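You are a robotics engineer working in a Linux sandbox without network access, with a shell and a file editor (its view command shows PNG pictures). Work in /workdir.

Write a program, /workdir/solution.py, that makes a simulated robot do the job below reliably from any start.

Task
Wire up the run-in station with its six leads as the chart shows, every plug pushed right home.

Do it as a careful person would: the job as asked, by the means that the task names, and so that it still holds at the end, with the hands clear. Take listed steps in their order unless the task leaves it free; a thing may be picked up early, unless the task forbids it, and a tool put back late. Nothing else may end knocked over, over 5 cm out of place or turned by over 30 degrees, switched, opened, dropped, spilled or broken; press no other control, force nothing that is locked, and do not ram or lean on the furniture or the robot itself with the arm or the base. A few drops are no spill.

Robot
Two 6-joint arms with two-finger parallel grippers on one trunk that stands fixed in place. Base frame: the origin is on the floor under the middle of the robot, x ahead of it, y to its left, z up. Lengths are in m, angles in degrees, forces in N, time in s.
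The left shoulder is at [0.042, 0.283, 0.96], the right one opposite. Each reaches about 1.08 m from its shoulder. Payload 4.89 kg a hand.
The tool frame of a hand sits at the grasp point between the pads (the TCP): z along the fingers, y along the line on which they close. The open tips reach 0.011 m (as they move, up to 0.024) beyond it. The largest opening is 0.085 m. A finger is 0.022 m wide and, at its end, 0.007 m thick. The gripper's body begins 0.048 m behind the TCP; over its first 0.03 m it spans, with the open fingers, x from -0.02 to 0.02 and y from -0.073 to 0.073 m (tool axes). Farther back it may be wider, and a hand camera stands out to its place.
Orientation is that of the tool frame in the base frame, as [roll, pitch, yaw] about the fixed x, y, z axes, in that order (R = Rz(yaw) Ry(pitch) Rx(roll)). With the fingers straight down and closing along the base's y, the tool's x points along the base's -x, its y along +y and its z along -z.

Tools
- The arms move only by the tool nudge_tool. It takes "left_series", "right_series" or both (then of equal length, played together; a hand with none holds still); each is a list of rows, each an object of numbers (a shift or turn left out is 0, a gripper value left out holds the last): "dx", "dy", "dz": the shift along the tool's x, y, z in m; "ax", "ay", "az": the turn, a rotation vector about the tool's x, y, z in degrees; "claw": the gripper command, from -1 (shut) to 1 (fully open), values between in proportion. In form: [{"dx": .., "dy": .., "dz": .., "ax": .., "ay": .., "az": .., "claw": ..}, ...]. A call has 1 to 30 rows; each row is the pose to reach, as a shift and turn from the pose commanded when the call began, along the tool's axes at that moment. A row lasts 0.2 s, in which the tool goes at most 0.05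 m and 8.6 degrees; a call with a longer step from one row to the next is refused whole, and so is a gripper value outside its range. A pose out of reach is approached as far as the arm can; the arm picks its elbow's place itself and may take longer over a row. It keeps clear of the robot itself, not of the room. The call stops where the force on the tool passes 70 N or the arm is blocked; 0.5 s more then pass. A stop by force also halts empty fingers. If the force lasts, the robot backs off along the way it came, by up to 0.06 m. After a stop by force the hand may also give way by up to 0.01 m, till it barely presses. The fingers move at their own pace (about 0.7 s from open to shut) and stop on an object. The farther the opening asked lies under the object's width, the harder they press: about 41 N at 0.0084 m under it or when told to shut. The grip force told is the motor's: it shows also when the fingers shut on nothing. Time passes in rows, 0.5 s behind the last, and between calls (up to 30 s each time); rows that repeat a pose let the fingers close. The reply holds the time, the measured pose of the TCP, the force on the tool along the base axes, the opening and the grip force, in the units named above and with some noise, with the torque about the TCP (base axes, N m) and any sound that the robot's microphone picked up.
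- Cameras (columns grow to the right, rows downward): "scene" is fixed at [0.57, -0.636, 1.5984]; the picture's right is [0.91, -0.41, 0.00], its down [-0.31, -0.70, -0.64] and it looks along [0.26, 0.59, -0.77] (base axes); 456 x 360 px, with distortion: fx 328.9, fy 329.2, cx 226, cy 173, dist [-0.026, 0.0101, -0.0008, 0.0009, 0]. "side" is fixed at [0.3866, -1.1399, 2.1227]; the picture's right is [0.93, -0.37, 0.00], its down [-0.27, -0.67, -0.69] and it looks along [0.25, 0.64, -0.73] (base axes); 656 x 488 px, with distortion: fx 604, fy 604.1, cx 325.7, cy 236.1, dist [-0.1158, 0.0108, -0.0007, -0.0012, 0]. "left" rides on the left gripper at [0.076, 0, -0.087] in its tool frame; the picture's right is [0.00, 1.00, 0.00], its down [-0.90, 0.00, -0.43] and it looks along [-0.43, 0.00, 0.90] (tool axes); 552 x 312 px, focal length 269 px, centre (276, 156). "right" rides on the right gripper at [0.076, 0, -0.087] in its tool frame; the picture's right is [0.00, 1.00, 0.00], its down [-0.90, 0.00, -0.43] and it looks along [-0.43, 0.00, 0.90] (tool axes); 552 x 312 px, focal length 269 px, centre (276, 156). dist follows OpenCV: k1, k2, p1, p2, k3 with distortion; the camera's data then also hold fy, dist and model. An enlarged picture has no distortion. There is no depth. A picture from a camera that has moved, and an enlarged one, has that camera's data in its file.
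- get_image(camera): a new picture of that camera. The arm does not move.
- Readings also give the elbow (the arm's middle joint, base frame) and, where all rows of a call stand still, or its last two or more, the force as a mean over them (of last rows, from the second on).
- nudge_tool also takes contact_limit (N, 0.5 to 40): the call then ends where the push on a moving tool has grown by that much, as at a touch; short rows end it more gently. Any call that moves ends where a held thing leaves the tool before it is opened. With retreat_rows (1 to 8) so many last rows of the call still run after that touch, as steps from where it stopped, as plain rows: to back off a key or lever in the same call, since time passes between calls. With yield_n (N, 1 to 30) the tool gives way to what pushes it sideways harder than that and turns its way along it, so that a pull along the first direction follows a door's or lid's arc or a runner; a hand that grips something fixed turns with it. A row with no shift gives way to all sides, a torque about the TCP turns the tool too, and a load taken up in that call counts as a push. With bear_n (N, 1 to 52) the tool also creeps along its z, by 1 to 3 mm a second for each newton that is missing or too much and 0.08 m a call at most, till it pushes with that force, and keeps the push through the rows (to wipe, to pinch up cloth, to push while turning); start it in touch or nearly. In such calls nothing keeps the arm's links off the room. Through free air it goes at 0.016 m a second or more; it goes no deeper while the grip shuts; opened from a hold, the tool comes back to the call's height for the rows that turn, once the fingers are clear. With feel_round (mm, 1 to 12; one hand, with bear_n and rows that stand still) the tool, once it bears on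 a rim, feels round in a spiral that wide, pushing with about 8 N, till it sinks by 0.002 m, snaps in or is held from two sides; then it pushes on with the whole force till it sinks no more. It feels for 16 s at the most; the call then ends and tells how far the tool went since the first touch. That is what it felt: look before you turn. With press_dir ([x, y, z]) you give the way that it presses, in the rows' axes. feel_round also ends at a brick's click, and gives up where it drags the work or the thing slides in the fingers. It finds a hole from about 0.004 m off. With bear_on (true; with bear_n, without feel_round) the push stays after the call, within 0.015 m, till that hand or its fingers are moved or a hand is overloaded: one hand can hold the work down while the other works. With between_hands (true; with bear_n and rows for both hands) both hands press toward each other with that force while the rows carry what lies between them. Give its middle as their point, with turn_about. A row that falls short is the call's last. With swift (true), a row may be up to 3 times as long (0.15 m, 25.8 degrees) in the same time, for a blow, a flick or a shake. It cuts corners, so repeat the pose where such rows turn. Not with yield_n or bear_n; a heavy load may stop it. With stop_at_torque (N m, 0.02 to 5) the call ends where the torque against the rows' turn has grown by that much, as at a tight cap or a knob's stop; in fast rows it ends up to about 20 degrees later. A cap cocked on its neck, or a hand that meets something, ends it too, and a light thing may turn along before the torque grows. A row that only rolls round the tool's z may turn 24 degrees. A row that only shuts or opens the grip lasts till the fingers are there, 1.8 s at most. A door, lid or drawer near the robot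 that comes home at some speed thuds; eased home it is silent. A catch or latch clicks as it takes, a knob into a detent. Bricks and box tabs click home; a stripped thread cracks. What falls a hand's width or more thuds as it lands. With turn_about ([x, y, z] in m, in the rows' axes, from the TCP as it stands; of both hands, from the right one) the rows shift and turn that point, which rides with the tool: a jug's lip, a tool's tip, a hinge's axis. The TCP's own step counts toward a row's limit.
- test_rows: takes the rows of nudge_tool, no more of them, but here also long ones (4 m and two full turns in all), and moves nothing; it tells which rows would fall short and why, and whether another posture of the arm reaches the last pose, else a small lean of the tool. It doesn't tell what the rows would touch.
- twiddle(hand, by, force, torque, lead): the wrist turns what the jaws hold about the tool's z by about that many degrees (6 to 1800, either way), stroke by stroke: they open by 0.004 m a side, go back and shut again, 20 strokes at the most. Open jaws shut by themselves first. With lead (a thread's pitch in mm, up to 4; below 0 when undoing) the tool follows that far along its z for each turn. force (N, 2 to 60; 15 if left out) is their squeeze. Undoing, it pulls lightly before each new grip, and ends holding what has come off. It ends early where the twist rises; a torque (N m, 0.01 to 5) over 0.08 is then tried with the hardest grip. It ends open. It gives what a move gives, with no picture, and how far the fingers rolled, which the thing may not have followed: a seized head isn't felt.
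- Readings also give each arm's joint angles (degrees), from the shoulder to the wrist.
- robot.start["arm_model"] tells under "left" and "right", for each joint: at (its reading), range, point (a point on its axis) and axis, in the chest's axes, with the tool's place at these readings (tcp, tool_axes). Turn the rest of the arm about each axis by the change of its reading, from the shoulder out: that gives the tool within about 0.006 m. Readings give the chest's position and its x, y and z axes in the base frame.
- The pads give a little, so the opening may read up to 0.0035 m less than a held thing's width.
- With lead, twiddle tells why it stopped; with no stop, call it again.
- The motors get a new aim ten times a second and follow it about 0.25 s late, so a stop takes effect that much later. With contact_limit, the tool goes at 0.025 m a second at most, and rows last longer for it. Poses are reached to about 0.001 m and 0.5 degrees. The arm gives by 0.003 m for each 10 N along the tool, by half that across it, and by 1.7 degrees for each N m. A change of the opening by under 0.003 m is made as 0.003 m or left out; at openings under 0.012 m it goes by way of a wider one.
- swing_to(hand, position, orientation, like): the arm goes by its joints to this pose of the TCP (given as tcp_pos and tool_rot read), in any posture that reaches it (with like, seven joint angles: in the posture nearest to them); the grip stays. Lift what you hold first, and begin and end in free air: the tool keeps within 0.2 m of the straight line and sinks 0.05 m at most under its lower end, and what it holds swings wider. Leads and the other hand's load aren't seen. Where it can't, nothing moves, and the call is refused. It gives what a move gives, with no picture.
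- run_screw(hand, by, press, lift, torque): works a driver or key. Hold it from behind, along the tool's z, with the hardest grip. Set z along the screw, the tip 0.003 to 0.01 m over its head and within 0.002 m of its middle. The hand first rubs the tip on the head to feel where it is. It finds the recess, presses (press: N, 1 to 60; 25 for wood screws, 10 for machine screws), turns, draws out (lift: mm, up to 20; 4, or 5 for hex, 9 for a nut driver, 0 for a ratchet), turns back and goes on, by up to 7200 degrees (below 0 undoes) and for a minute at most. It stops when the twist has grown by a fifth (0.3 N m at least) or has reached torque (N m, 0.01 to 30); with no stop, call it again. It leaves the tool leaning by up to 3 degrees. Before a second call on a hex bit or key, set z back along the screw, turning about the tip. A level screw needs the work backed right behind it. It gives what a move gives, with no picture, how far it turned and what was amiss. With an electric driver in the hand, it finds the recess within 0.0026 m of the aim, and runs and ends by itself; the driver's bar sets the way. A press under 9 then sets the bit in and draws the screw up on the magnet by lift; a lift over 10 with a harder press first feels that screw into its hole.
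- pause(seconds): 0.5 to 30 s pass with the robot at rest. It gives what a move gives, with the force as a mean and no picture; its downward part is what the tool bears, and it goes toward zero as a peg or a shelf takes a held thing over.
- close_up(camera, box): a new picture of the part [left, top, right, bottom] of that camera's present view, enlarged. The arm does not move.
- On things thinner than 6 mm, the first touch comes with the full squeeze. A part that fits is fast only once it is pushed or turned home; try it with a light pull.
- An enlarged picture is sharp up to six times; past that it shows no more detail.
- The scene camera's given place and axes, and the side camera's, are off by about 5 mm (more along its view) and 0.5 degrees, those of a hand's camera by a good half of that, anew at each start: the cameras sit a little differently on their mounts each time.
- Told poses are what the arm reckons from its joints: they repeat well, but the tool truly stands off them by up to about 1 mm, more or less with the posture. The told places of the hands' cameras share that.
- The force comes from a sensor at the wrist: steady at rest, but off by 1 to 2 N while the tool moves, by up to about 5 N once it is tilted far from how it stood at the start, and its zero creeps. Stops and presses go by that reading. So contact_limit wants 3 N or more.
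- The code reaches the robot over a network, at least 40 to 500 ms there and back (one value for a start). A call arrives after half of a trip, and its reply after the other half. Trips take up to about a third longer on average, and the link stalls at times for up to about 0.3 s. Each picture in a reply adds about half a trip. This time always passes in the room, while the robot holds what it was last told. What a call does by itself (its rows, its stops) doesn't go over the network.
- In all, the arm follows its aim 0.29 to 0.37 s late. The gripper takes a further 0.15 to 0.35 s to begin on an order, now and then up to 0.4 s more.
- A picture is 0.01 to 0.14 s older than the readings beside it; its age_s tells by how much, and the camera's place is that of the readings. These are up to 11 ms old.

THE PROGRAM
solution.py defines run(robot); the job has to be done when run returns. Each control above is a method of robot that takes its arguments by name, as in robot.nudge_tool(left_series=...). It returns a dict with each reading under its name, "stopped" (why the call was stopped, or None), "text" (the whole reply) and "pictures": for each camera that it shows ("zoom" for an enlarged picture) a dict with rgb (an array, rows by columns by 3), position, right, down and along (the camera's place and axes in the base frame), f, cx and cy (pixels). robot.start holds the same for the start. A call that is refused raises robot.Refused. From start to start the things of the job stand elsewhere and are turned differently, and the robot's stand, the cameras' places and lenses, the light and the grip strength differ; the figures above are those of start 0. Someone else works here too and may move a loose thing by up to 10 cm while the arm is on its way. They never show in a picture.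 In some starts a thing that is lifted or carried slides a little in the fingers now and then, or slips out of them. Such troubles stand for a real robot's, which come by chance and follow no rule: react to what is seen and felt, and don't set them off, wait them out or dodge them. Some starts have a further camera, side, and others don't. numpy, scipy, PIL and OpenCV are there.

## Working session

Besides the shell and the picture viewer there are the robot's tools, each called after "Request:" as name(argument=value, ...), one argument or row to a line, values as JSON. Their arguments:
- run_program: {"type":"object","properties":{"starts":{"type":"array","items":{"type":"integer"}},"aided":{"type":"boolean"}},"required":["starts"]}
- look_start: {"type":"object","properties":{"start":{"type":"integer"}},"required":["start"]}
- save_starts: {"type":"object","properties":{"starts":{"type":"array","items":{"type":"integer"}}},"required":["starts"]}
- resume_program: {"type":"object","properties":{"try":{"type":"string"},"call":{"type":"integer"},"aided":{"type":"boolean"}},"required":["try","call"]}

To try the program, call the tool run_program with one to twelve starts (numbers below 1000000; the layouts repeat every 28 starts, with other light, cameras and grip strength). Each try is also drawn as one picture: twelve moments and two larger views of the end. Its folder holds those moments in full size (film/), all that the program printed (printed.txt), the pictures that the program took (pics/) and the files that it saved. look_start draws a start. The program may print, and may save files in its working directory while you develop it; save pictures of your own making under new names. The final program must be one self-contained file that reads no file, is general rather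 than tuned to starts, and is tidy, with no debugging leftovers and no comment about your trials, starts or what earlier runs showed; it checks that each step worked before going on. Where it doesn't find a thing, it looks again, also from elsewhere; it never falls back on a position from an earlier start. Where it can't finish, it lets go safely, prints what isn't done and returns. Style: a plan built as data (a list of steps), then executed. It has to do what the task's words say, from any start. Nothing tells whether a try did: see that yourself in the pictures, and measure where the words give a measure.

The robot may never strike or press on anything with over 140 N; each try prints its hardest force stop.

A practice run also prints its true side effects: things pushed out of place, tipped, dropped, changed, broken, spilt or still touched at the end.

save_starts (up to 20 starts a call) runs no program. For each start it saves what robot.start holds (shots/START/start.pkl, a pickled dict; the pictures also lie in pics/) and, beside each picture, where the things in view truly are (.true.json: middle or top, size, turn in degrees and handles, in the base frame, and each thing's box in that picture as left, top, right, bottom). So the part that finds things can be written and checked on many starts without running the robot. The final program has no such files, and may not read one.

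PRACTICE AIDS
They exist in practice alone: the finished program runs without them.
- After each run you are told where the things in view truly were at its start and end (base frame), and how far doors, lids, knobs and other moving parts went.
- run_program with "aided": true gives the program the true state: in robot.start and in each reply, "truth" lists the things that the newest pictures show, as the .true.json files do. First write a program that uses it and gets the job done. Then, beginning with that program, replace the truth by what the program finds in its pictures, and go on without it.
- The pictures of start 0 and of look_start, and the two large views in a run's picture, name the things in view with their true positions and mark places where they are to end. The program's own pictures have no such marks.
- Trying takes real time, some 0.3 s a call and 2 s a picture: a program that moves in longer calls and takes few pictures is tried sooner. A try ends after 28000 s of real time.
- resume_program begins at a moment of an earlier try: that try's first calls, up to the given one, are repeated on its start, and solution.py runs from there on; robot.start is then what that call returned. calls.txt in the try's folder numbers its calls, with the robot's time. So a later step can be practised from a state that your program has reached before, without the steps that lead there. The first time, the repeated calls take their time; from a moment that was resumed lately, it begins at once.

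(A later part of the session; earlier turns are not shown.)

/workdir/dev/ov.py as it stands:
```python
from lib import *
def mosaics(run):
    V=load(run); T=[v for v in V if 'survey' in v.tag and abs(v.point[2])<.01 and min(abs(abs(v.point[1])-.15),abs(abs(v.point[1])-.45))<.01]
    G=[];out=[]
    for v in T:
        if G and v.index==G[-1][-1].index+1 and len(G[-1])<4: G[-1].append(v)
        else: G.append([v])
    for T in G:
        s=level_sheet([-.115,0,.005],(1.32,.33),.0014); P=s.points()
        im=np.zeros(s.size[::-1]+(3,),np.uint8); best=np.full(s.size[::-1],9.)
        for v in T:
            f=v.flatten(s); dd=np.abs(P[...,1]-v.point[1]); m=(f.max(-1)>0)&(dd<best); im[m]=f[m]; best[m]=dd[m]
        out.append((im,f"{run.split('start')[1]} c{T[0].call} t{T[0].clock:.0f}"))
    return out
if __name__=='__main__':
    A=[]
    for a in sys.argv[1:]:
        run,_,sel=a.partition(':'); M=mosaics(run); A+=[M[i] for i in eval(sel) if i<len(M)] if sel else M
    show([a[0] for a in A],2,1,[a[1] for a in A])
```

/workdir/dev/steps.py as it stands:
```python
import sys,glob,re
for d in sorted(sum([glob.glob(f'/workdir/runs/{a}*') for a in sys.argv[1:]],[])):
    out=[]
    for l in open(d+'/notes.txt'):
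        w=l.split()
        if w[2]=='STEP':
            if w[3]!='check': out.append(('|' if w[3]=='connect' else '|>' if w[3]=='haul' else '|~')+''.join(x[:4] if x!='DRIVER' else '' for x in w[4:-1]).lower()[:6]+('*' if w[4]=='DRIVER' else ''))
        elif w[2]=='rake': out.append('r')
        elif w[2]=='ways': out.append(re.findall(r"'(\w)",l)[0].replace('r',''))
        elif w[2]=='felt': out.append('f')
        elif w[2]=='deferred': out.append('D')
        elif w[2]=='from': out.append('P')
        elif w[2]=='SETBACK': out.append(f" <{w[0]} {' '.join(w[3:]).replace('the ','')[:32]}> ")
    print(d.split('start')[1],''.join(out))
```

Request:
run_program(
  starts=[168,169,170,171,173,174,178,181,183,191,194,195],
)

```text
start 168: the program ran to its end; ended at 1347 s after 632 calls; force stops 0; side effects: none; picture: runs/026_start168/film.png
truly, at the start (base frame, m): black station lead middle [0.689, 0.108, 0.743]; black lead plug middle [0.699, 0.373, 0.746], turned -2.0 degrees; black lead plug middle [0.678, -0.157, 0.746], turned 178.0 degrees; white station lead middle [0.78, 0.182, 0.742]; white lead plug middle [0.812, 0.446, 0.744], turned -7.0 degrees; white lead plug middle [0.747, -0.081, 0.744], turned 173.0 degrees; blue station lead middle [0.851, -0.172, 0.743]; blue lead plug middle [0.847, 0.094, 0.745], turned 1.0 degrees; blue lead plug middle [0.855, -0.437, 0.745], turned -179.0 degrees; red station lead middle [0.825, 0.058, 0.743]; red lead plug middle [0.859, 0.322, 0.745], turned -7.0 degrees; red lead plug middle [0.795, -0.206, 0.745], turned 173.0 degrees; green station lead middle [0.87, -0.087, 0.743]; green lead plug middle [0.862, 0.181, 0.745], turned 1.0 degrees; green lead plug middle [0.876,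 -0.354, 0.745], turned -179.0 degrees; yellow station lead middle [0.726, -0.096, 0.743]
truly, at the end (base frame, m): black station lead middle [0.752, 0.186, 0.756]; black lead plug middle [0.874, 0.335, 0.774], turned -90.0 degrees; black lead plug middle [0.874, 0.045, 0.774], turned -90.0 degrees; white station lead middle [0.75, 0.141, 0.756]; white lead plug middle [0.874, 0.235, 0.774], turned -91.0 degrees; white lead plug middle [0.874, 0.007, 0.774], turned -90.0 degrees; blue station lead middle [0.756, -0.165, 0.756]; blue lead plug middle [0.874, -0.031, 0.774], turned -90.0 degrees; blue lead plug middle [0.874, -0.233, 0.774], turned -90.0 degrees; red station lead middle [0.756, 0.058, 0.753]; red lead plug middle [0.874, 0.133, 0.774], turned -90.0 degrees; red lead plug middle [0.874, -0.069, 0.774], turned -90.0 degrees; green station lead middle [0.763, -0.259, 0.755]; green lead plug middle [0.877, -0.107, 0.774], turned 90.0 degrees; green lead plug middle [0.877, -0.33, 0.774], turned 91.0 degrees; yellow station lead middle [0.751, -0.285, 0.756]
All twelve plugs are home.
t 1347 snaps 12 {'rake': 3, 'move aside': 8, 'brushed': 2, 'SETBACK': 1}

start 169: the program ran to its end; ended at 1639 s after 832 calls; force stops 0; side effects: none; picture: runs/026_start169/film.png
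truly, at the start (base frame, m): black station lead middle [0.677, 0.075, 0.743]; black lead plug middle [0.665, 0.339, 0.746], turned 3.0 degrees; black lead plug middle [0.689, -0.19, 0.746], turned -177.0 degrees; white station lead middle [0.762, 0.107, 0.743]; white lead plug middle [0.792, 0.371, 0.744], turned -2.0 degrees; white lead plug middle [0.732, -0.156, 0.744], turned 174.0 degrees; blue station lead middle [0.773, -0.066, 0.744]; blue lead plug middle [0.752, 0.198, 0.745], turned 4.0 degrees; blue lead plug middle [0.78, -0.331, 0.745], turned 176.0 degrees; red station lead middle [0.778, 0.162, 0.744]; red lead plug middle [0.751, 0.426, 0.745], turned 5.0 degrees; red lead plug middle [0.798, -0.103, 0.748], turned -176.0 degrees; green station lead middle [0.809, -0.171, 0.743]; green lead plug middle [0.813, 0.098, 0.745], turned -2.0 degrees; green lead plug middle [0.8, -0.438, 0.745], turned 174.0 degrees; yellow station lead middle [0.766, 0.0, 0.743]
truly, at the end (base frame, m): black station lead middle [0.702, 0.287, 0.755]; black lead plug middle [0.824, 0.435, 0.774], turned -90.0 degrees; black lead plug middle [0.824, 0.145, 0.774], turned -91.0 degrees; white station lead middle [0.709, 0.191, 0.754]; white lead plug middle [0.824, 0.335, 0.773], turned -90.0 degrees; white lead plug middle [0.824, 0.107, 0.774], turned -90.0 degrees; blue station lead middle [0.692, -0.037, 0.755]; blue lead plug middle [0.824, 0.069, 0.774], turned -89.0 degrees; blue lead plug middle [0.824, -0.133, 0.774], turned -90.0 degrees; red station lead middle [0.711, 0.164, 0.754]; red lead plug middle [0.824, 0.233, 0.774], turned -90.0 degrees; red lead plug middle [0.824, 0.031, 0.774], turned -90.0 degrees; green station lead middle [0.699, -0.136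, 0.757]; green lead plug middle [0.827, -0.007, 0.774], turned 90.0 degrees; green lead plug middle [0.827, -0.23, 0.774], turned 90.0 degrees; yellow station lead middle [0.702, -0.186, 0.76]
All twelve plugs are home.
t 1638 snaps 12 {'rake': 1, 'move aside': 18, 'brushed': 1, 'SETBACK': 1}

start 170: the program ran to its end; ended at 1298 s after 612 calls; force stops 1, the hardest at 70 N; side effects: none; picture: runs/026_start170/film.png
truly, at the start (base frame, m): black station lead middle [0.571, -0.418, 0.743]; black lead plug middle [0.772, -0.246, 0.746], turned -52.0 degrees; black lead plug middle [0.366, -0.585, 0.746], turned 126.0 degrees; white station lead middle [0.684, -0.324, 0.743]; white lead plug middle [0.903, -0.175, 0.744], turned -56.0 degrees; white lead plug middle [0.454, -0.454, 0.744], turned 116.0 degrees; blue station lead middle [0.527, -0.641, 0.743]; blue lead plug middle [0.71, -0.45, 0.745], turned -49.0 degrees; blue lead plug middle [0.332, -0.821, 0.745], turned 131.0 degrees; red station lead middle [0.62, -0.464, 0.743]; red lead plug middle [0.823, -0.293, 0.745], turned -50.0 degrees; red lead plug middle [0.418, -0.636, 0.745], turned 130.0 degrees; green station lead middle [0.444, -0.684, 0.743]; green lead plug middle [0.653, -0.518, 0.746], turned -55.0 degrees; green lead plug middle [0.243, -0.861, 0.745], turned 129.0 degrees; yellow station lead middle [0.54, -0.493, 0.743]
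truly, at the end (base frame, m): black station lead middle [0.717, -0.261, 0.749]; black lead plug middle [0.873, -0.056, 0.746], turned -42.0 degrees; black lead plug middle [0.685, -0.48, 0.774], turned -135.0 degrees; white station lead middle [0.712, -0.288, 0.751]; white lead plug middle [0.892, -0.101, 0.744], turned -49.0 degrees; white lead plug middle [0.659, -0.507, 0.774], turned -135.0 degrees; blue station lead middle [0.344, -0.683, 0.744]; blue lead plug middle [0.448, -0.443, 0.745], turned -17.0 degrees; blue lead plug middle [0.177, -0.879, 0.745], turned 120.0 degrees; red station lead middle [0.676, -0.35, 0.748]; red lead plug middle [0.87, -0.177, 0.745], turned -55.0 degrees; red lead plug middle [0.605, -0.561, 0.774], turned -135.0 degrees; green station lead middle [0.315, -0.705, 0.745]; green lead plug middle [0.523, -0.538, 0.745], turned 133.0 degrees; green lead plug middle [0.083, -0.837, 0.746], turned -63.0 degrees; yellow station lead middle [0.315, -0.707, 0.745]
Not done: the blue lead is not home in DRIVER OUT 1.
Not done: the green lead is not home in DRIVER LAMP.
Not done: the yellow lead is not home in DRIVER NET.
Not done: the black lead is not home in POWER UNIT.
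Not done: the white lead is not home in READER.
Not done: the blue lead is not home in DOCK B.
Not done: the red lead is not home in DOCK A.
Not done: the green lead is not home in LAMP.
Not done: the yellow lead is not home in NETWORK.
t 1298 snaps 3 {'rake': 6, 'move aside': 18, 'SETBACK': 11}

start 171: the program ran to its end; ended at 2171 s after 936 calls; force stops 0; side effects: none; picture: runs/026_start171/film.png
truly, at the start (base frame, m): black station lead middle [0.694, -0.068, 0.744]; black lead plug middle [0.659, 0.194, 0.746], turned 7.0 degrees; black lead plug middle [0.737, -0.329, 0.746], turned -174.0 degrees; white station lead middle [0.683, -0.047, 0.743]; white lead plug middle [0.7, 0.216, 0.744], turned -1.0 degrees; white lead plug middle [0.691, -0.307, 0.744], turned -168.0 degrees; blue station lead middle [0.759, -0.188, 0.743]; blue lead plug middle [0.739, 0.074, 0.746], turned 17.0 degrees; blue lead plug middle [0.75, -0.453, 0.745], turned 179.0 degrees; red station lead middle [0.777, 0.073, 0.743]; red lead plug middle [0.806, 0.337, 0.745], turned -6.0 degrees; red lead plug middle [0.745, -0.19, 0.745], turned 173.0 degrees; green station lead middle [0.784, -0.114, 0.745]; green lead plug middle [0.711, 0.136, 0.748], turned 35.0 degrees; green lead plug middle [0.8, -0.38, 0.745], turned -179.0 degrees; yellow station lead middle [0.685, -0.189, 0.744]
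truly, at the end (base frame, m): black station lead middle [0.702, 0.137, 0.756]; black lead plug middle [0.824, 0.285, 0.774], turned -90.0 degrees; black lead plug middle [0.824, -0.005, 0.774], turned -90.0 degrees; white station lead middle [0.697, 0.079, 0.754]; white lead plug middle [0.824, 0.185, 0.774], turned -90.0 degrees; white lead plug middle [0.824, -0.043, 0.774], turned -90.0 degrees; blue station lead middle [0.717, -0.229, 0.759]; blue lead plug middle [0.824, -0.081, 0.774], turned -90.0 degrees; blue lead plug middle [0.824, -0.283, 0.774], turned -90.0 degrees; red station lead middle [0.705, 0.011, 0.758]; red lead plug middle [0.824, 0.083, 0.774], turned -90.0 degrees; red lead plug middle [0.824, -0.119, 0.774], turned -90.0 degrees; green station lead middle [0.71, -0.306, 0.757]; green lead plug middle [0.827, -0.157, 0.774], turned -90.0 degrees; green lead plug middle [0.827, -0.38, 0.774], turned -90.0 degrees; yellow station lead middle [0.702, -0.336, 0.754]
All twelve plugs are home.
t 2171 snaps 12 {'rake': 1, 'move aside': 15, 'brushed': 4, 'deferred': 1, 'SETBACK': 5}

start 173: the program ran to its end; ended at 3015 s after 1307 calls; force stops 0; side effects: none; picture: runs/026_start173/film.png
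truly, at the start (base frame, m): black station lead middle [0.672, 0.036, 0.743]; black lead plug middle [0.665, 0.301, 0.746], turned 2.0 degrees; black lead plug middle [0.685, -0.229, 0.746], turned -178.0 degrees; white station lead middle [0.699, 0.181, 0.743]; white lead plug middle [0.7, 0.447, 0.744], turned -3.0 degrees; white lead plug middle [0.721, -0.082, 0.745], turned -171.0 degrees; blue station lead middle [0.814, -0.161, 0.743]; blue lead plug middle [0.827, 0.104, 0.745], turned -2.0 degrees; blue lead plug middle [0.809, -0.427, 0.745], turned 179.0 degrees; red station lead middle [0.787, 0.069, 0.746]; red lead plug middle [0.765, 0.333, 0.745], turned 6.0 degrees; red lead plug middle [0.822, -0.191, 0.747], turned -160.0 degrees; green station lead middle [0.803, -0.226, 0.758]; green lead plug middle [0.894, -0.017, 0.811], turned 124.0 degrees; green lead plug middle [0.788, -0.487, 0.745], turned 177.0 degrees; yellow station lead middle [0.71, -0.061, 0.743]
truly, at the end (base frame, m): black station lead middle [0.702, 0.236, 0.756]; black lead plug middle [0.824, 0.385, 0.774], turned -90.0 degrees; black lead plug middle [0.824, 0.095, 0.774], turned -90.0 degrees; white station lead middle [0.696, 0.172, 0.754]; white lead plug middle [0.824, 0.285, 0.774], turned -90.0 degrees; white lead plug middle [0.824, 0.057, 0.774], turned -90.0 degrees; blue station lead middle [0.708, -0.118, 0.758]; blue lead plug middle [0.824, 0.019, 0.774], turned -90.0 degrees; blue lead plug middle [0.824, -0.183, 0.774], turned -89.0 degrees; red station lead middle [0.697, 0.076, 0.752]; red lead plug middle [0.824, 0.183, 0.774], turned -90.0 degrees; red lead plug middle [0.824, -0.02, 0.773], turned -88.0 degrees; green station lead middle [0.699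, -0.145, 0.76]; green lead plug middle [0.827, -0.057, 0.774], turned 90.0 degrees; green lead plug middle [0.827, -0.28, 0.774], turned 90.0 degrees; yellow station lead middle [0.694, -0.22, 0.765]
Not done: the yellow lead is not home in DRIVER NET.
t 3015 snaps 11 {'rake': 3, 'move aside': 27, 'brushed': 7, 'SETBACK': 11}

start 174: the program ran to its end; ended at 2588 s after 1199 calls; force stops 0; side effects: none; picture: runs/026_start174/film.png
truly, at the start (base frame, m): black station lead middle [0.632, 0.268, 0.743]; black lead plug middle [0.64, 0.533, 0.746], turned -2.0 degrees; black lead plug middle [0.623, 0.003, 0.746], turned 178.0 degrees; white station lead middle [0.71, 0.128, 0.742]; white lead plug middle [0.654, 0.378, 0.744], turned -9.0 degrees; white lead plug middle [0.745, -0.127, 0.744], turned 173.0 degrees; blue station lead middle [0.784, -0.057, 0.743]; blue lead plug middle [0.824, 0.205, 0.746], turned -15.0 degrees; blue lead plug middle [0.761, -0.321, 0.745], turned 172.0 degrees; red station lead middle [0.81, 0.261, 0.743]; red lead plug middle [0.801, 0.526, 0.745], turned 2.0 degrees; red lead plug middle [0.819, -0.004, 0.745], turned -178.0 degrees; green station lead middle [0.785, -0.132, 0.747]; green lead plug middle [0.829, 0.13, 0.745], turned 0.0 degrees; green lead plug middle [0.73, -0.393, 0.745], turned 171.0 degrees; yellow station lead middle [0.683, 0.057, 0.744]
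truly, at the end (base frame, m): black station lead middle [0.702, 0.341, 0.756]; black lead plug middle [0.824, 0.485, 0.774], turned -90.0 degrees; black lead plug middle [0.824, 0.195, 0.774], turned -90.0 degrees; white station lead middle [0.7, 0.279, 0.754]; white lead plug middle [0.824, 0.385, 0.774], turned -90.0 degrees; white lead plug middle [0.824, 0.157, 0.774], turned -90.0 degrees; blue station lead middle [0.706, 0.052, 0.755]; blue lead plug middle [0.824, 0.119, 0.774], turned -90.0 degrees; blue lead plug middle [0.824, -0.083, 0.774], turned -90.0 degrees; red station lead middle [0.705, 0.219, 0.753]; red lead plug middle [0.824, 0.283, 0.774], turned -90.0 degrees; red lead plug middle [0.824, 0.081, 0.774], turned -91.0 degrees; green station lead middle [0.705, -0.089, 0.757]; green lead plug middle [0.827, 0.043, 0.774], turned 90.0 degrees; green lead plug middle [0.827, -0.18, 0.774], turned 90.0 degrees; yellow station lead middle [0.702, -0.136, 0.754]
All twelve plugs are home.
t 2588 snaps 12 {'rake': 1, 'move aside': 16, 'brushed': 4, 'deferred': 1, 'SETBACK': 9}

start 178: the program ran to its end; ended at 1774 s after 801 calls; force stops 0; side effects: none; picture: runs/026_start178/film.png
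truly, at the start (base frame, m): black station lead middle [0.646, 0.153, 0.743]; black lead plug middle [0.656, 0.417, 0.746], turned -2.0 degrees; black lead plug middle [0.635, -0.112, 0.746], turned 178.0 degrees; white station lead middle [0.768, 0.134, 0.742]; white lead plug middle [0.718, 0.395, 0.744], turned 11.0 degrees; white lead plug middle [0.823, -0.125, 0.744], turned -170.0 degrees; blue station lead middle [0.784, -0.095, 0.744]; blue lead plug middle [0.819, 0.163, 0.745], turned -17.0 degrees; blue lead plug middle [0.819, -0.354, 0.746], turned -168.0 degrees; red station lead middle [0.774, 0.187, 0.743]; red lead plug middle [0.788, 0.45, 0.745], turned -5.0 degrees; red lead plug middle [0.745, -0.076, 0.745], turned 174.0 degrees; green station lead middle [0.801, -0.242, 0.743]; green lead plug middle [0.804, 0.024, 0.746], turned -1.0 degrees; green lead plug middle [0.803, -0.506, 0.746], turned -170.0 degrees; yellow station lead middle [0.684, -0.012, 0.743]
truly, at the end (base frame, m): black station lead middle [0.701, 0.239, 0.757]; black lead plug middle [0.824, 0.385, 0.774], turned -90.0 degrees; black lead plug middle [0.824, 0.095, 0.774], turned -90.0 degrees; white station lead middle [0.703, 0.192, 0.754]; white lead plug middle [0.824, 0.285, 0.774], turned -90.0 degrees; white lead plug middle [0.824, 0.057, 0.774], turned -89.0 degrees; blue station lead middle [0.709, -0.123, 0.756]; blue lead plug middle [0.824, 0.019, 0.774], turned -90.0 degrees; blue lead plug middle [0.824, -0.183, 0.774], turned -89.0 degrees; red station lead middle [0.693, 0.086, 0.752]; red lead plug middle [0.824, 0.183, 0.774], turned -90.0 degrees; red lead plug middle [0.824, -0.019, 0.773], turned -90.0 degrees; green station lead middle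 [0.708, -0.205, 0.758]; green lead plug middle [0.827, -0.057, 0.774], turned 90.0 degrees; green lead plug middle [0.827, -0.28, 0.774], turned 91.0 degrees; yellow station lead middle [0.702, -0.232, 0.754]
All twelve plugs are home.
t 1774 snaps 12 {'rake': 2, 'move aside': 15, 'brushed': 1, 'deferred': 2, 'SETBACK': 2}

start 181: the program ran to its end; ended at 1745 s after 844 calls; force stops 0; side effects: none; picture: runs/026_start181/film.png
truly, at the start (base frame, m): black station lead middle [0.782, 0.085, 0.743]; black lead plug middle [0.714, 0.341, 0.746], turned 15.0 degrees; black lead plug middle [0.874, -0.161, 0.746], turned -152.0 degrees; white station lead middle [0.809, 0.177, 0.742]; white lead plug middle [0.757, 0.437, 0.744], turned 11.0 degrees; white lead plug middle [0.861, -0.083, 0.744], turned -164.0 degrees; blue station lead middle [0.833, -0.113, 0.743]; blue lead plug middle [0.795, 0.15, 0.745], turned 9.0 degrees; blue lead plug middle [0.862, -0.377, 0.745], turned -175.0 degrees; red station lead middle [0.812, 0.247, 0.743]; red lead plug middle [0.764, 0.508, 0.745], turned 10.0 degrees; red lead plug middle [0.86, -0.015, 0.745], turned -170.0 degrees; green station lead middle [0.778, -0.013, 0.744]; green lead plug middle [0.782, 0.255, 0.745], turned 0.0 degrees; green lead plug middle [0.782, -0.28, 0.745], turned -180.0 degrees; yellow station lead middle [0.726, -0.162, 0.743]
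truly, at the end (base frame, m): black station lead middle [0.752, 0.287, 0.756]; black lead plug middle [0.874, 0.435, 0.774], turned -90.0 degrees; black lead plug middle [0.874, 0.145, 0.774], turned -90.0 degrees; white station lead middle [0.748, 0.234, 0.755]; white lead plug middle [0.874, 0.335, 0.774], turned -90.0 degrees; white lead plug middle [0.874, 0.107, 0.774], turned -90.0 degrees; blue station lead middle [0.754, -0.061, 0.755]; blue lead plug middle [0.874, 0.069, 0.774], turned -90.0 degrees; blue lead plug middle [0.874, -0.133, 0.774], turned -90.0 degrees; red station lead middle [0.816, 0.149, 0.753]; red lead plug middle [0.874, 0.233, 0.774], turned -90.0 degrees; red lead plug middle [0.874, 0.031, 0.774], turned -90.0 degrees; green station lead middle [0.752, -0.146, 0.755]; green lead plug middle [0.877, -0.007, 0.774], turned -90.0 degrees; green lead plug middle [0.877, -0.23, 0.774], turned -90.0 degrees; yellow station lead middle [0.751, -0.179, 0.757]
All twelve plugs are home.
t 1744 snaps 12 {'rake': 2, 'move aside': 11, 'SETBACK': 3}

start 183: the program ran to its end; ended at 1844 s after 940 calls; force stops 0; side effects: none; picture: runs/026_start183/film.png
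truly, at the start (base frame, m): black station lead middle [0.669, 0.173, 0.743]; black lead plug middle [0.661, 0.438, 0.746], turned 2.0 degrees; black lead plug middle [0.675, -0.091, 0.746], turned -178.0 degrees; white station lead middle [0.782, 0.04, 0.744]; white lead plug middle [0.84, 0.293, 0.744], turned 2.0 degrees; white lead plug middle [0.728, -0.215, 0.745], turned 167.0 degrees; blue station lead middle [0.858, -0.116, 0.743]; blue lead plug middle [0.869, 0.15, 0.745], turned -2.0 degrees; blue lead plug middle [0.847, -0.381, 0.745], turned 178.0 degrees; red station lead middle [0.821, 0.117, 0.744]; red lead plug middle [0.779, 0.379, 0.745], turned 7.0 degrees; red lead plug middle [0.83, -0.146, 0.745], turned 172.0 degrees; green station lead middle [0.752, -0.043, 0.743]; green lead plug middle [0.763, 0.225, 0.745], turned -2.0 degrees; green lead plug middle [0.748, -0.31, 0.745], turned 178.0 degrees; yellow station lead middle [0.795, -0.182, 0.743]
truly, at the end (base frame, m): black station lead middle [0.753, 0.29, 0.753]; black lead plug middle [0.874, 0.435, 0.774], turned -90.0 degrees; black lead plug middle [0.874, 0.145, 0.774], turned -90.0 degrees; white station lead middle [0.82, 0.143, 0.761]; white lead plug middle [0.874, 0.335, 0.774], turned 91.0 degrees; white lead plug middle [0.874, 0.107, 0.774], turned -89.0 degrees; blue station lead middle [0.793, -0.014, 0.763]; blue lead plug middle [0.874, 0.069, 0.774], turned -90.0 degrees; blue lead plug middle [0.874, -0.133, 0.774], turned -89.0 degrees; red station lead middle [0.766, 0.186, 0.757]; red lead plug middle [0.874, 0.233, 0.774], turned -90.0 degrees; red lead plug middle [0.874, 0.032, 0.774], turned -92.0 degrees; green station lead middle [0.794, -0.06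, 0.761]; green lead plug middle [0.877, -0.006, 0.774], turned 88.0 degrees; green lead plug middle [0.877, -0.23, 0.774], turned 89.0 degrees; yellow station lead middle [0.792, -0.134, 0.754]
All twelve plugs are home.
t 1844 snaps 12 {'rake': 2, 'move aside': 13, 'brushed': 5, 'deferred': 1, 'SETBACK': 4}

start 191: the program ran to its end; ended at 1649 s after 847 calls; force stops 0; side effects: none; picture: runs/026_start191/film.png
truly, at the start (base frame, m): black station lead middle [0.644, 0.394, 0.743]; black lead plug middle [0.653, 0.658, 0.746], turned -2.0 degrees; black lead plug middle [0.634, 0.129, 0.746], turned 178.0 degrees; white station lead middle [0.731, 0.367, 0.742]; white lead plug middle [0.713, 0.632, 0.744], turned 4.0 degrees; white lead plug middle [0.748, 0.103, 0.744], turned -178.0 degrees; blue station lead middle [0.82, 0.192, 0.743]; blue lead plug middle [0.819, 0.457, 0.745], turned 0.0 degrees; blue lead plug middle [0.821, -0.074, 0.745], turned -180.0 degrees; red station lead middle [0.781, 0.398, 0.743]; red lead plug middle [0.753, 0.662, 0.745], turned 7.0 degrees; red lead plug middle [0.803, 0.133, 0.745], turned -178.0 degrees; green station lead middle [0.751, 0.287, 0.744]; green lead plug middle [0.779, 0.553, 0.746], turned -9.0 degrees; green lead plug middle [0.712, 0.023, 0.745], turned 173.0 degrees; yellow station lead middle [0.756, 0.079, 0.743]
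truly, at the end (base frame, m): black station lead middle [0.702, 0.537, 0.756]; black lead plug middle [0.824, 0.685, 0.774], turned -90.0 degrees; black lead plug middle [0.824, 0.395, 0.774], turned -90.0 degrees; white station lead middle [0.696, 0.48, 0.755]; white lead plug middle [0.824, 0.585, 0.774], turned -90.0 degrees; white lead plug middle [0.824, 0.357, 0.774], turned -90.0 degrees; blue station lead middle [0.708, 0.184, 0.756]; blue lead plug middle [0.824, 0.319, 0.774], turned -90.0 degrees; blue lead plug middle [0.824, 0.117, 0.774], turned -90.0 degrees; red station lead middle [0.706, 0.407, 0.754]; red lead plug middle [0.824, 0.483, 0.774], turned -90.0 degrees; red lead plug middle [0.824, 0.281, 0.774], turned -90.0 degrees; green station lead middle [0.694, 0.132, 0.756]; green lead plug middle [0.827, 0.243, 0.774], turned -90.0 degrees; green lead plug middle [0.827, 0.02, 0.774], turned -90.0 degrees; yellow station lead middle [0.701, 0.063, 0.756]
All twelve plugs are home.
t 1649 snaps 12 {'rake': 4, 'move aside': 12, 'SETBACK': 2}

start 194: the program ran to its end; ended at 1599 s after 734 calls; force stops 0; side effects: none; picture: runs/026_start194/film.png
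truly, at the start (base frame, m): black station lead middle [0.627, 0.18, 0.743]; black lead plug middle [0.633, 0.444, 0.746], turned -1.0 degrees; black lead plug middle [0.62, -0.085, 0.746], turned 179.0 degrees; white station lead middle [0.723, 0.098, 0.742]; white lead plug middle [0.736, 0.361, 0.744], turned 4.0 degrees; white lead plug middle [0.684, -0.164, 0.744], turned 170.0 degrees; blue station lead middle [0.777, -0.112, 0.743]; blue lead plug middle [0.811, 0.151, 0.746], turned -12.0 degrees; blue lead plug middle [0.757, -0.377, 0.745], turned 176.0 degrees; red station lead middle [0.798, 0.181, 0.743]; red lead plug middle [0.773, 0.446, 0.745], turned 5.0 degrees; red lead plug middle [0.827, -0.082, 0.748], turned -179.0 degrees; green station lead middle [0.804, -0.241, 0.743]; green lead plug middle [0.828, 0.026, 0.746], turned -8.0 degrees; green lead plug middle [0.792, -0.509, 0.745], turned 179.0 degrees; yellow station lead middle [0.652, -0.002, 0.743]
truly, at the end (base frame, m): black station lead middle [0.702, 0.236, 0.756]; black lead plug middle [0.824, 0.385, 0.774], turned -90.0 degrees; black lead plug middle [0.824, 0.095, 0.774], turned -90.0 degrees; white station lead middle [0.697, 0.185, 0.755]; white lead plug middle [0.824, 0.285, 0.774], turned -90.0 degrees; white lead plug middle [0.824, 0.057, 0.774], turned -90.0 degrees; blue station lead middle [0.709, -0.12, 0.755]; blue lead plug middle [0.824, 0.019, 0.774], turned -90.0 degrees; blue lead plug middle [0.824, -0.183, 0.774], turned -90.0 degrees; red station lead middle [0.701, 0.078, 0.753]; red lead plug middle [0.824, 0.183, 0.774], turned -91.0 degrees; red lead plug middle [0.824, -0.019, 0.774], turned -90.0 degrees; green station lead middle [0.716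, -0.213, 0.759]; green lead plug middle [0.827, -0.057, 0.774], turned 90.0 degrees; green lead plug middle [0.827, -0.28, 0.774], turned 90.0 degrees; yellow station lead middle [0.701, -0.234, 0.755]
All twelve plugs are home.
t 1598 snaps 12 {'rake': 1, 'move aside': 13}

start 195: the program ran to its end; ended at 1680 s after 769 calls; force stops 0; side effects: none; picture: runs/026_start195/film.png
truly, at the start (base frame, m): black station lead middle [0.733, 0.269, 0.743]; black lead plug middle [0.77, 0.531, 0.746], turned -9.0 degrees; black lead plug middle [0.685, 0.009, 0.746], turned 169.0 degrees; white station lead middle [0.772, 0.211, 0.743]; white lead plug middle [0.828, 0.469, 0.744], turned -10.0 degrees; white lead plug middle [0.735, -0.05, 0.752], turned 178.0 degrees; blue station lead middle [0.826, -0.076, 0.743]; blue lead plug middle [0.846, 0.189, 0.745], turned -5.0 degrees; blue lead plug middle [0.805, -0.341, 0.745], turned 175.0 degrees; red station lead middle [0.775, 0.099, 0.744]; red lead plug middle [0.822, 0.358, 0.747], turned -4.0 degrees; red lead plug middle [0.706, -0.157, 0.745], turned 168.0 degrees; green station lead middle [0.772, 0.017, 0.744]; green lead plug middle [0.75, 0.284, 0.745], turned 3.0 degrees; green lead plug middle [0.781, -0.251, 0.745], turned -178.0 degrees; yellow station lead middle [0.728, -0.079, 0.743]
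truly, at the end (base frame, m): black station lead middle [0.752, 0.291, 0.758]; black lead plug middle [0.874, 0.435, 0.774], turned 90.0 degrees; black lead plug middle [0.874, 0.145, 0.774], turned 90.0 degrees; white station lead middle [0.748, 0.238, 0.755]; white lead plug middle [0.874, 0.335, 0.774], turned -90.0 degrees; white lead plug middle [0.874, 0.107, 0.774], turned -90.0 degrees; blue station lead middle [0.757, -0.064, 0.756]; blue lead plug middle [0.874, 0.069, 0.774], turned -90.0 degrees; blue lead plug middle [0.874, -0.133, 0.774], turned -90.0 degrees; red station lead middle [0.752, 0.147, 0.755]; red lead plug middle [0.874, 0.233, 0.774], turned -90.0 degrees; red lead plug middle [0.874, 0.031, 0.774], turned -89.0 degrees; green station lead middle [0.751, -0.143, 0.755]; green lead plug middle [0.877, -0.007, 0.774], turned -90.0 degrees; green lead plug middle [0.877, -0.23, 0.774], turned -90.0 degrees; yellow station lead middle [0.752, -0.184, 0.756]
All twelve plugs are home.
t 1680 snaps 12 {'rake': 1, 'move aside': 13, 'deferred': 1}
```

```bash
cd /workdir/dev; python steps.py 026_start170 026_start171 026_start173 026_start174 026_start183; grep -n "stopped" ../runs/026_start170/moves.txt | grep -vE "touch_down|enter|press|is_held" | cut -c1-220; python ov.py 026_start170
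```

```text
170 |>netwb|>lampb|>dockbrb|>poweunb|>readb|>dockac|~out1*rrrrb|~lamp*r|powe*|scan*|out2*bb|>netwb|net*bbbb <503 yellow plug stays entangled> |>netwb|net*bcb <601 right hand did not arrive>  <603 right hand did not arrive>  <604 right hand did not arrive>  <605 right hand did not arrive>  <606 right hand did not arrive>  <607 right hand did not arrive>  <608 right hand did not arrive>  <609 right hand did not arrive>  <610 right hand did not arrive>  <611 right hand did not arrive> 
171 |>netwb|>dockbb|>lamprb|>poweunb|>readb|>dockab|powe* <205 black lead may have slid over ta> |scan*b|out2*D|powe* <274 black lead may have slid over ta> |out2*b <302 something lies under fingers> |powe*b|out2*b <414 red plug is no longer where it w> |>netwb|>lampb|net*b|lamp*b|out1*|dockb|lamp|netw|docka|read|poweun|out2*b <817 something lies under fingers> |out2*cc
173 |~lamp*b|>netwb|>lampb|>dockbb|>poweunb|>readb|>dockab|~out1*rr|powe*b|scan*b|out2*b|>netwb|>lampb|~out1*r|net*b <544 something lies under fingers> |net*b <575 fingers did not shut on lead alo> |lamp*b <601 something lies under fingers> |out1*b|lamp*b|net*b <719 something lies under fingers> |read|netw|dockb|lamp|docka|poweun|net*b <914 fingers did not shut on lead alo> |net*bbbc <1008 yellow plug stays entangled> |net*ccbb <1098 yellow plug stays entangled> |net*ccbb <1189 yellow plug stays entangled> |net*cc <1240 something lies under fingers> |net*b <1273 something lies under fingers> |net*c <1305 something lies under fingers> 
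174 |>netwb|>lampb|>dockbb|>poweunb|>readb|>dockab|~scan*b <204 fingers did not shut on lead alo> |~out1*r|~lamp*|~out2*|~scan*b <299 fingers did not shut on lead alo> |~scan*b <342 fingers did not shut on lead alo> |powe*|scan*b <409 fingers did not shut on lead alo> |out2*D|scan*b <456 fingers did not shut on lead alo> |out2*bbb|scan*b <594 fingers did not shut on lead alo> |>netwb|>lampb|>dockbb|net*b <727 something lies under fingers> |lamp*b <756 something lies under fingers> |net*b <785 something lies under fingers> |out1*b|lamp*c|net*b|dockb|lamp|netw|docka|read|poweunb|scan*
183 |>netwb|>lampb|>dockbb|>poweunb|>dockab|>read <145 white plug is no longer where it> |>readb <181 something lies under fingers> |>readb <218 something lies under fingers> |~out1*rr|powe*|scan*|out2*D|out2*c|>netwb|~out1*b <482 something lies under fingers> |~out1*b|net*b|lamp*bbb|out1*|dockb|lampb|netw|read|docka|poweun
163:222 486.4 r rake<set_free [-37.  -23.5  36.2] [ 0.  -7.9 -0.3] F [-0.7 -0.1  1.6] g 0.0 32.0 stops so far: 1, the hardest at 70 N stopped in row 7 (right hand): the force on the tool passed its limit at 70 N (the rea
```

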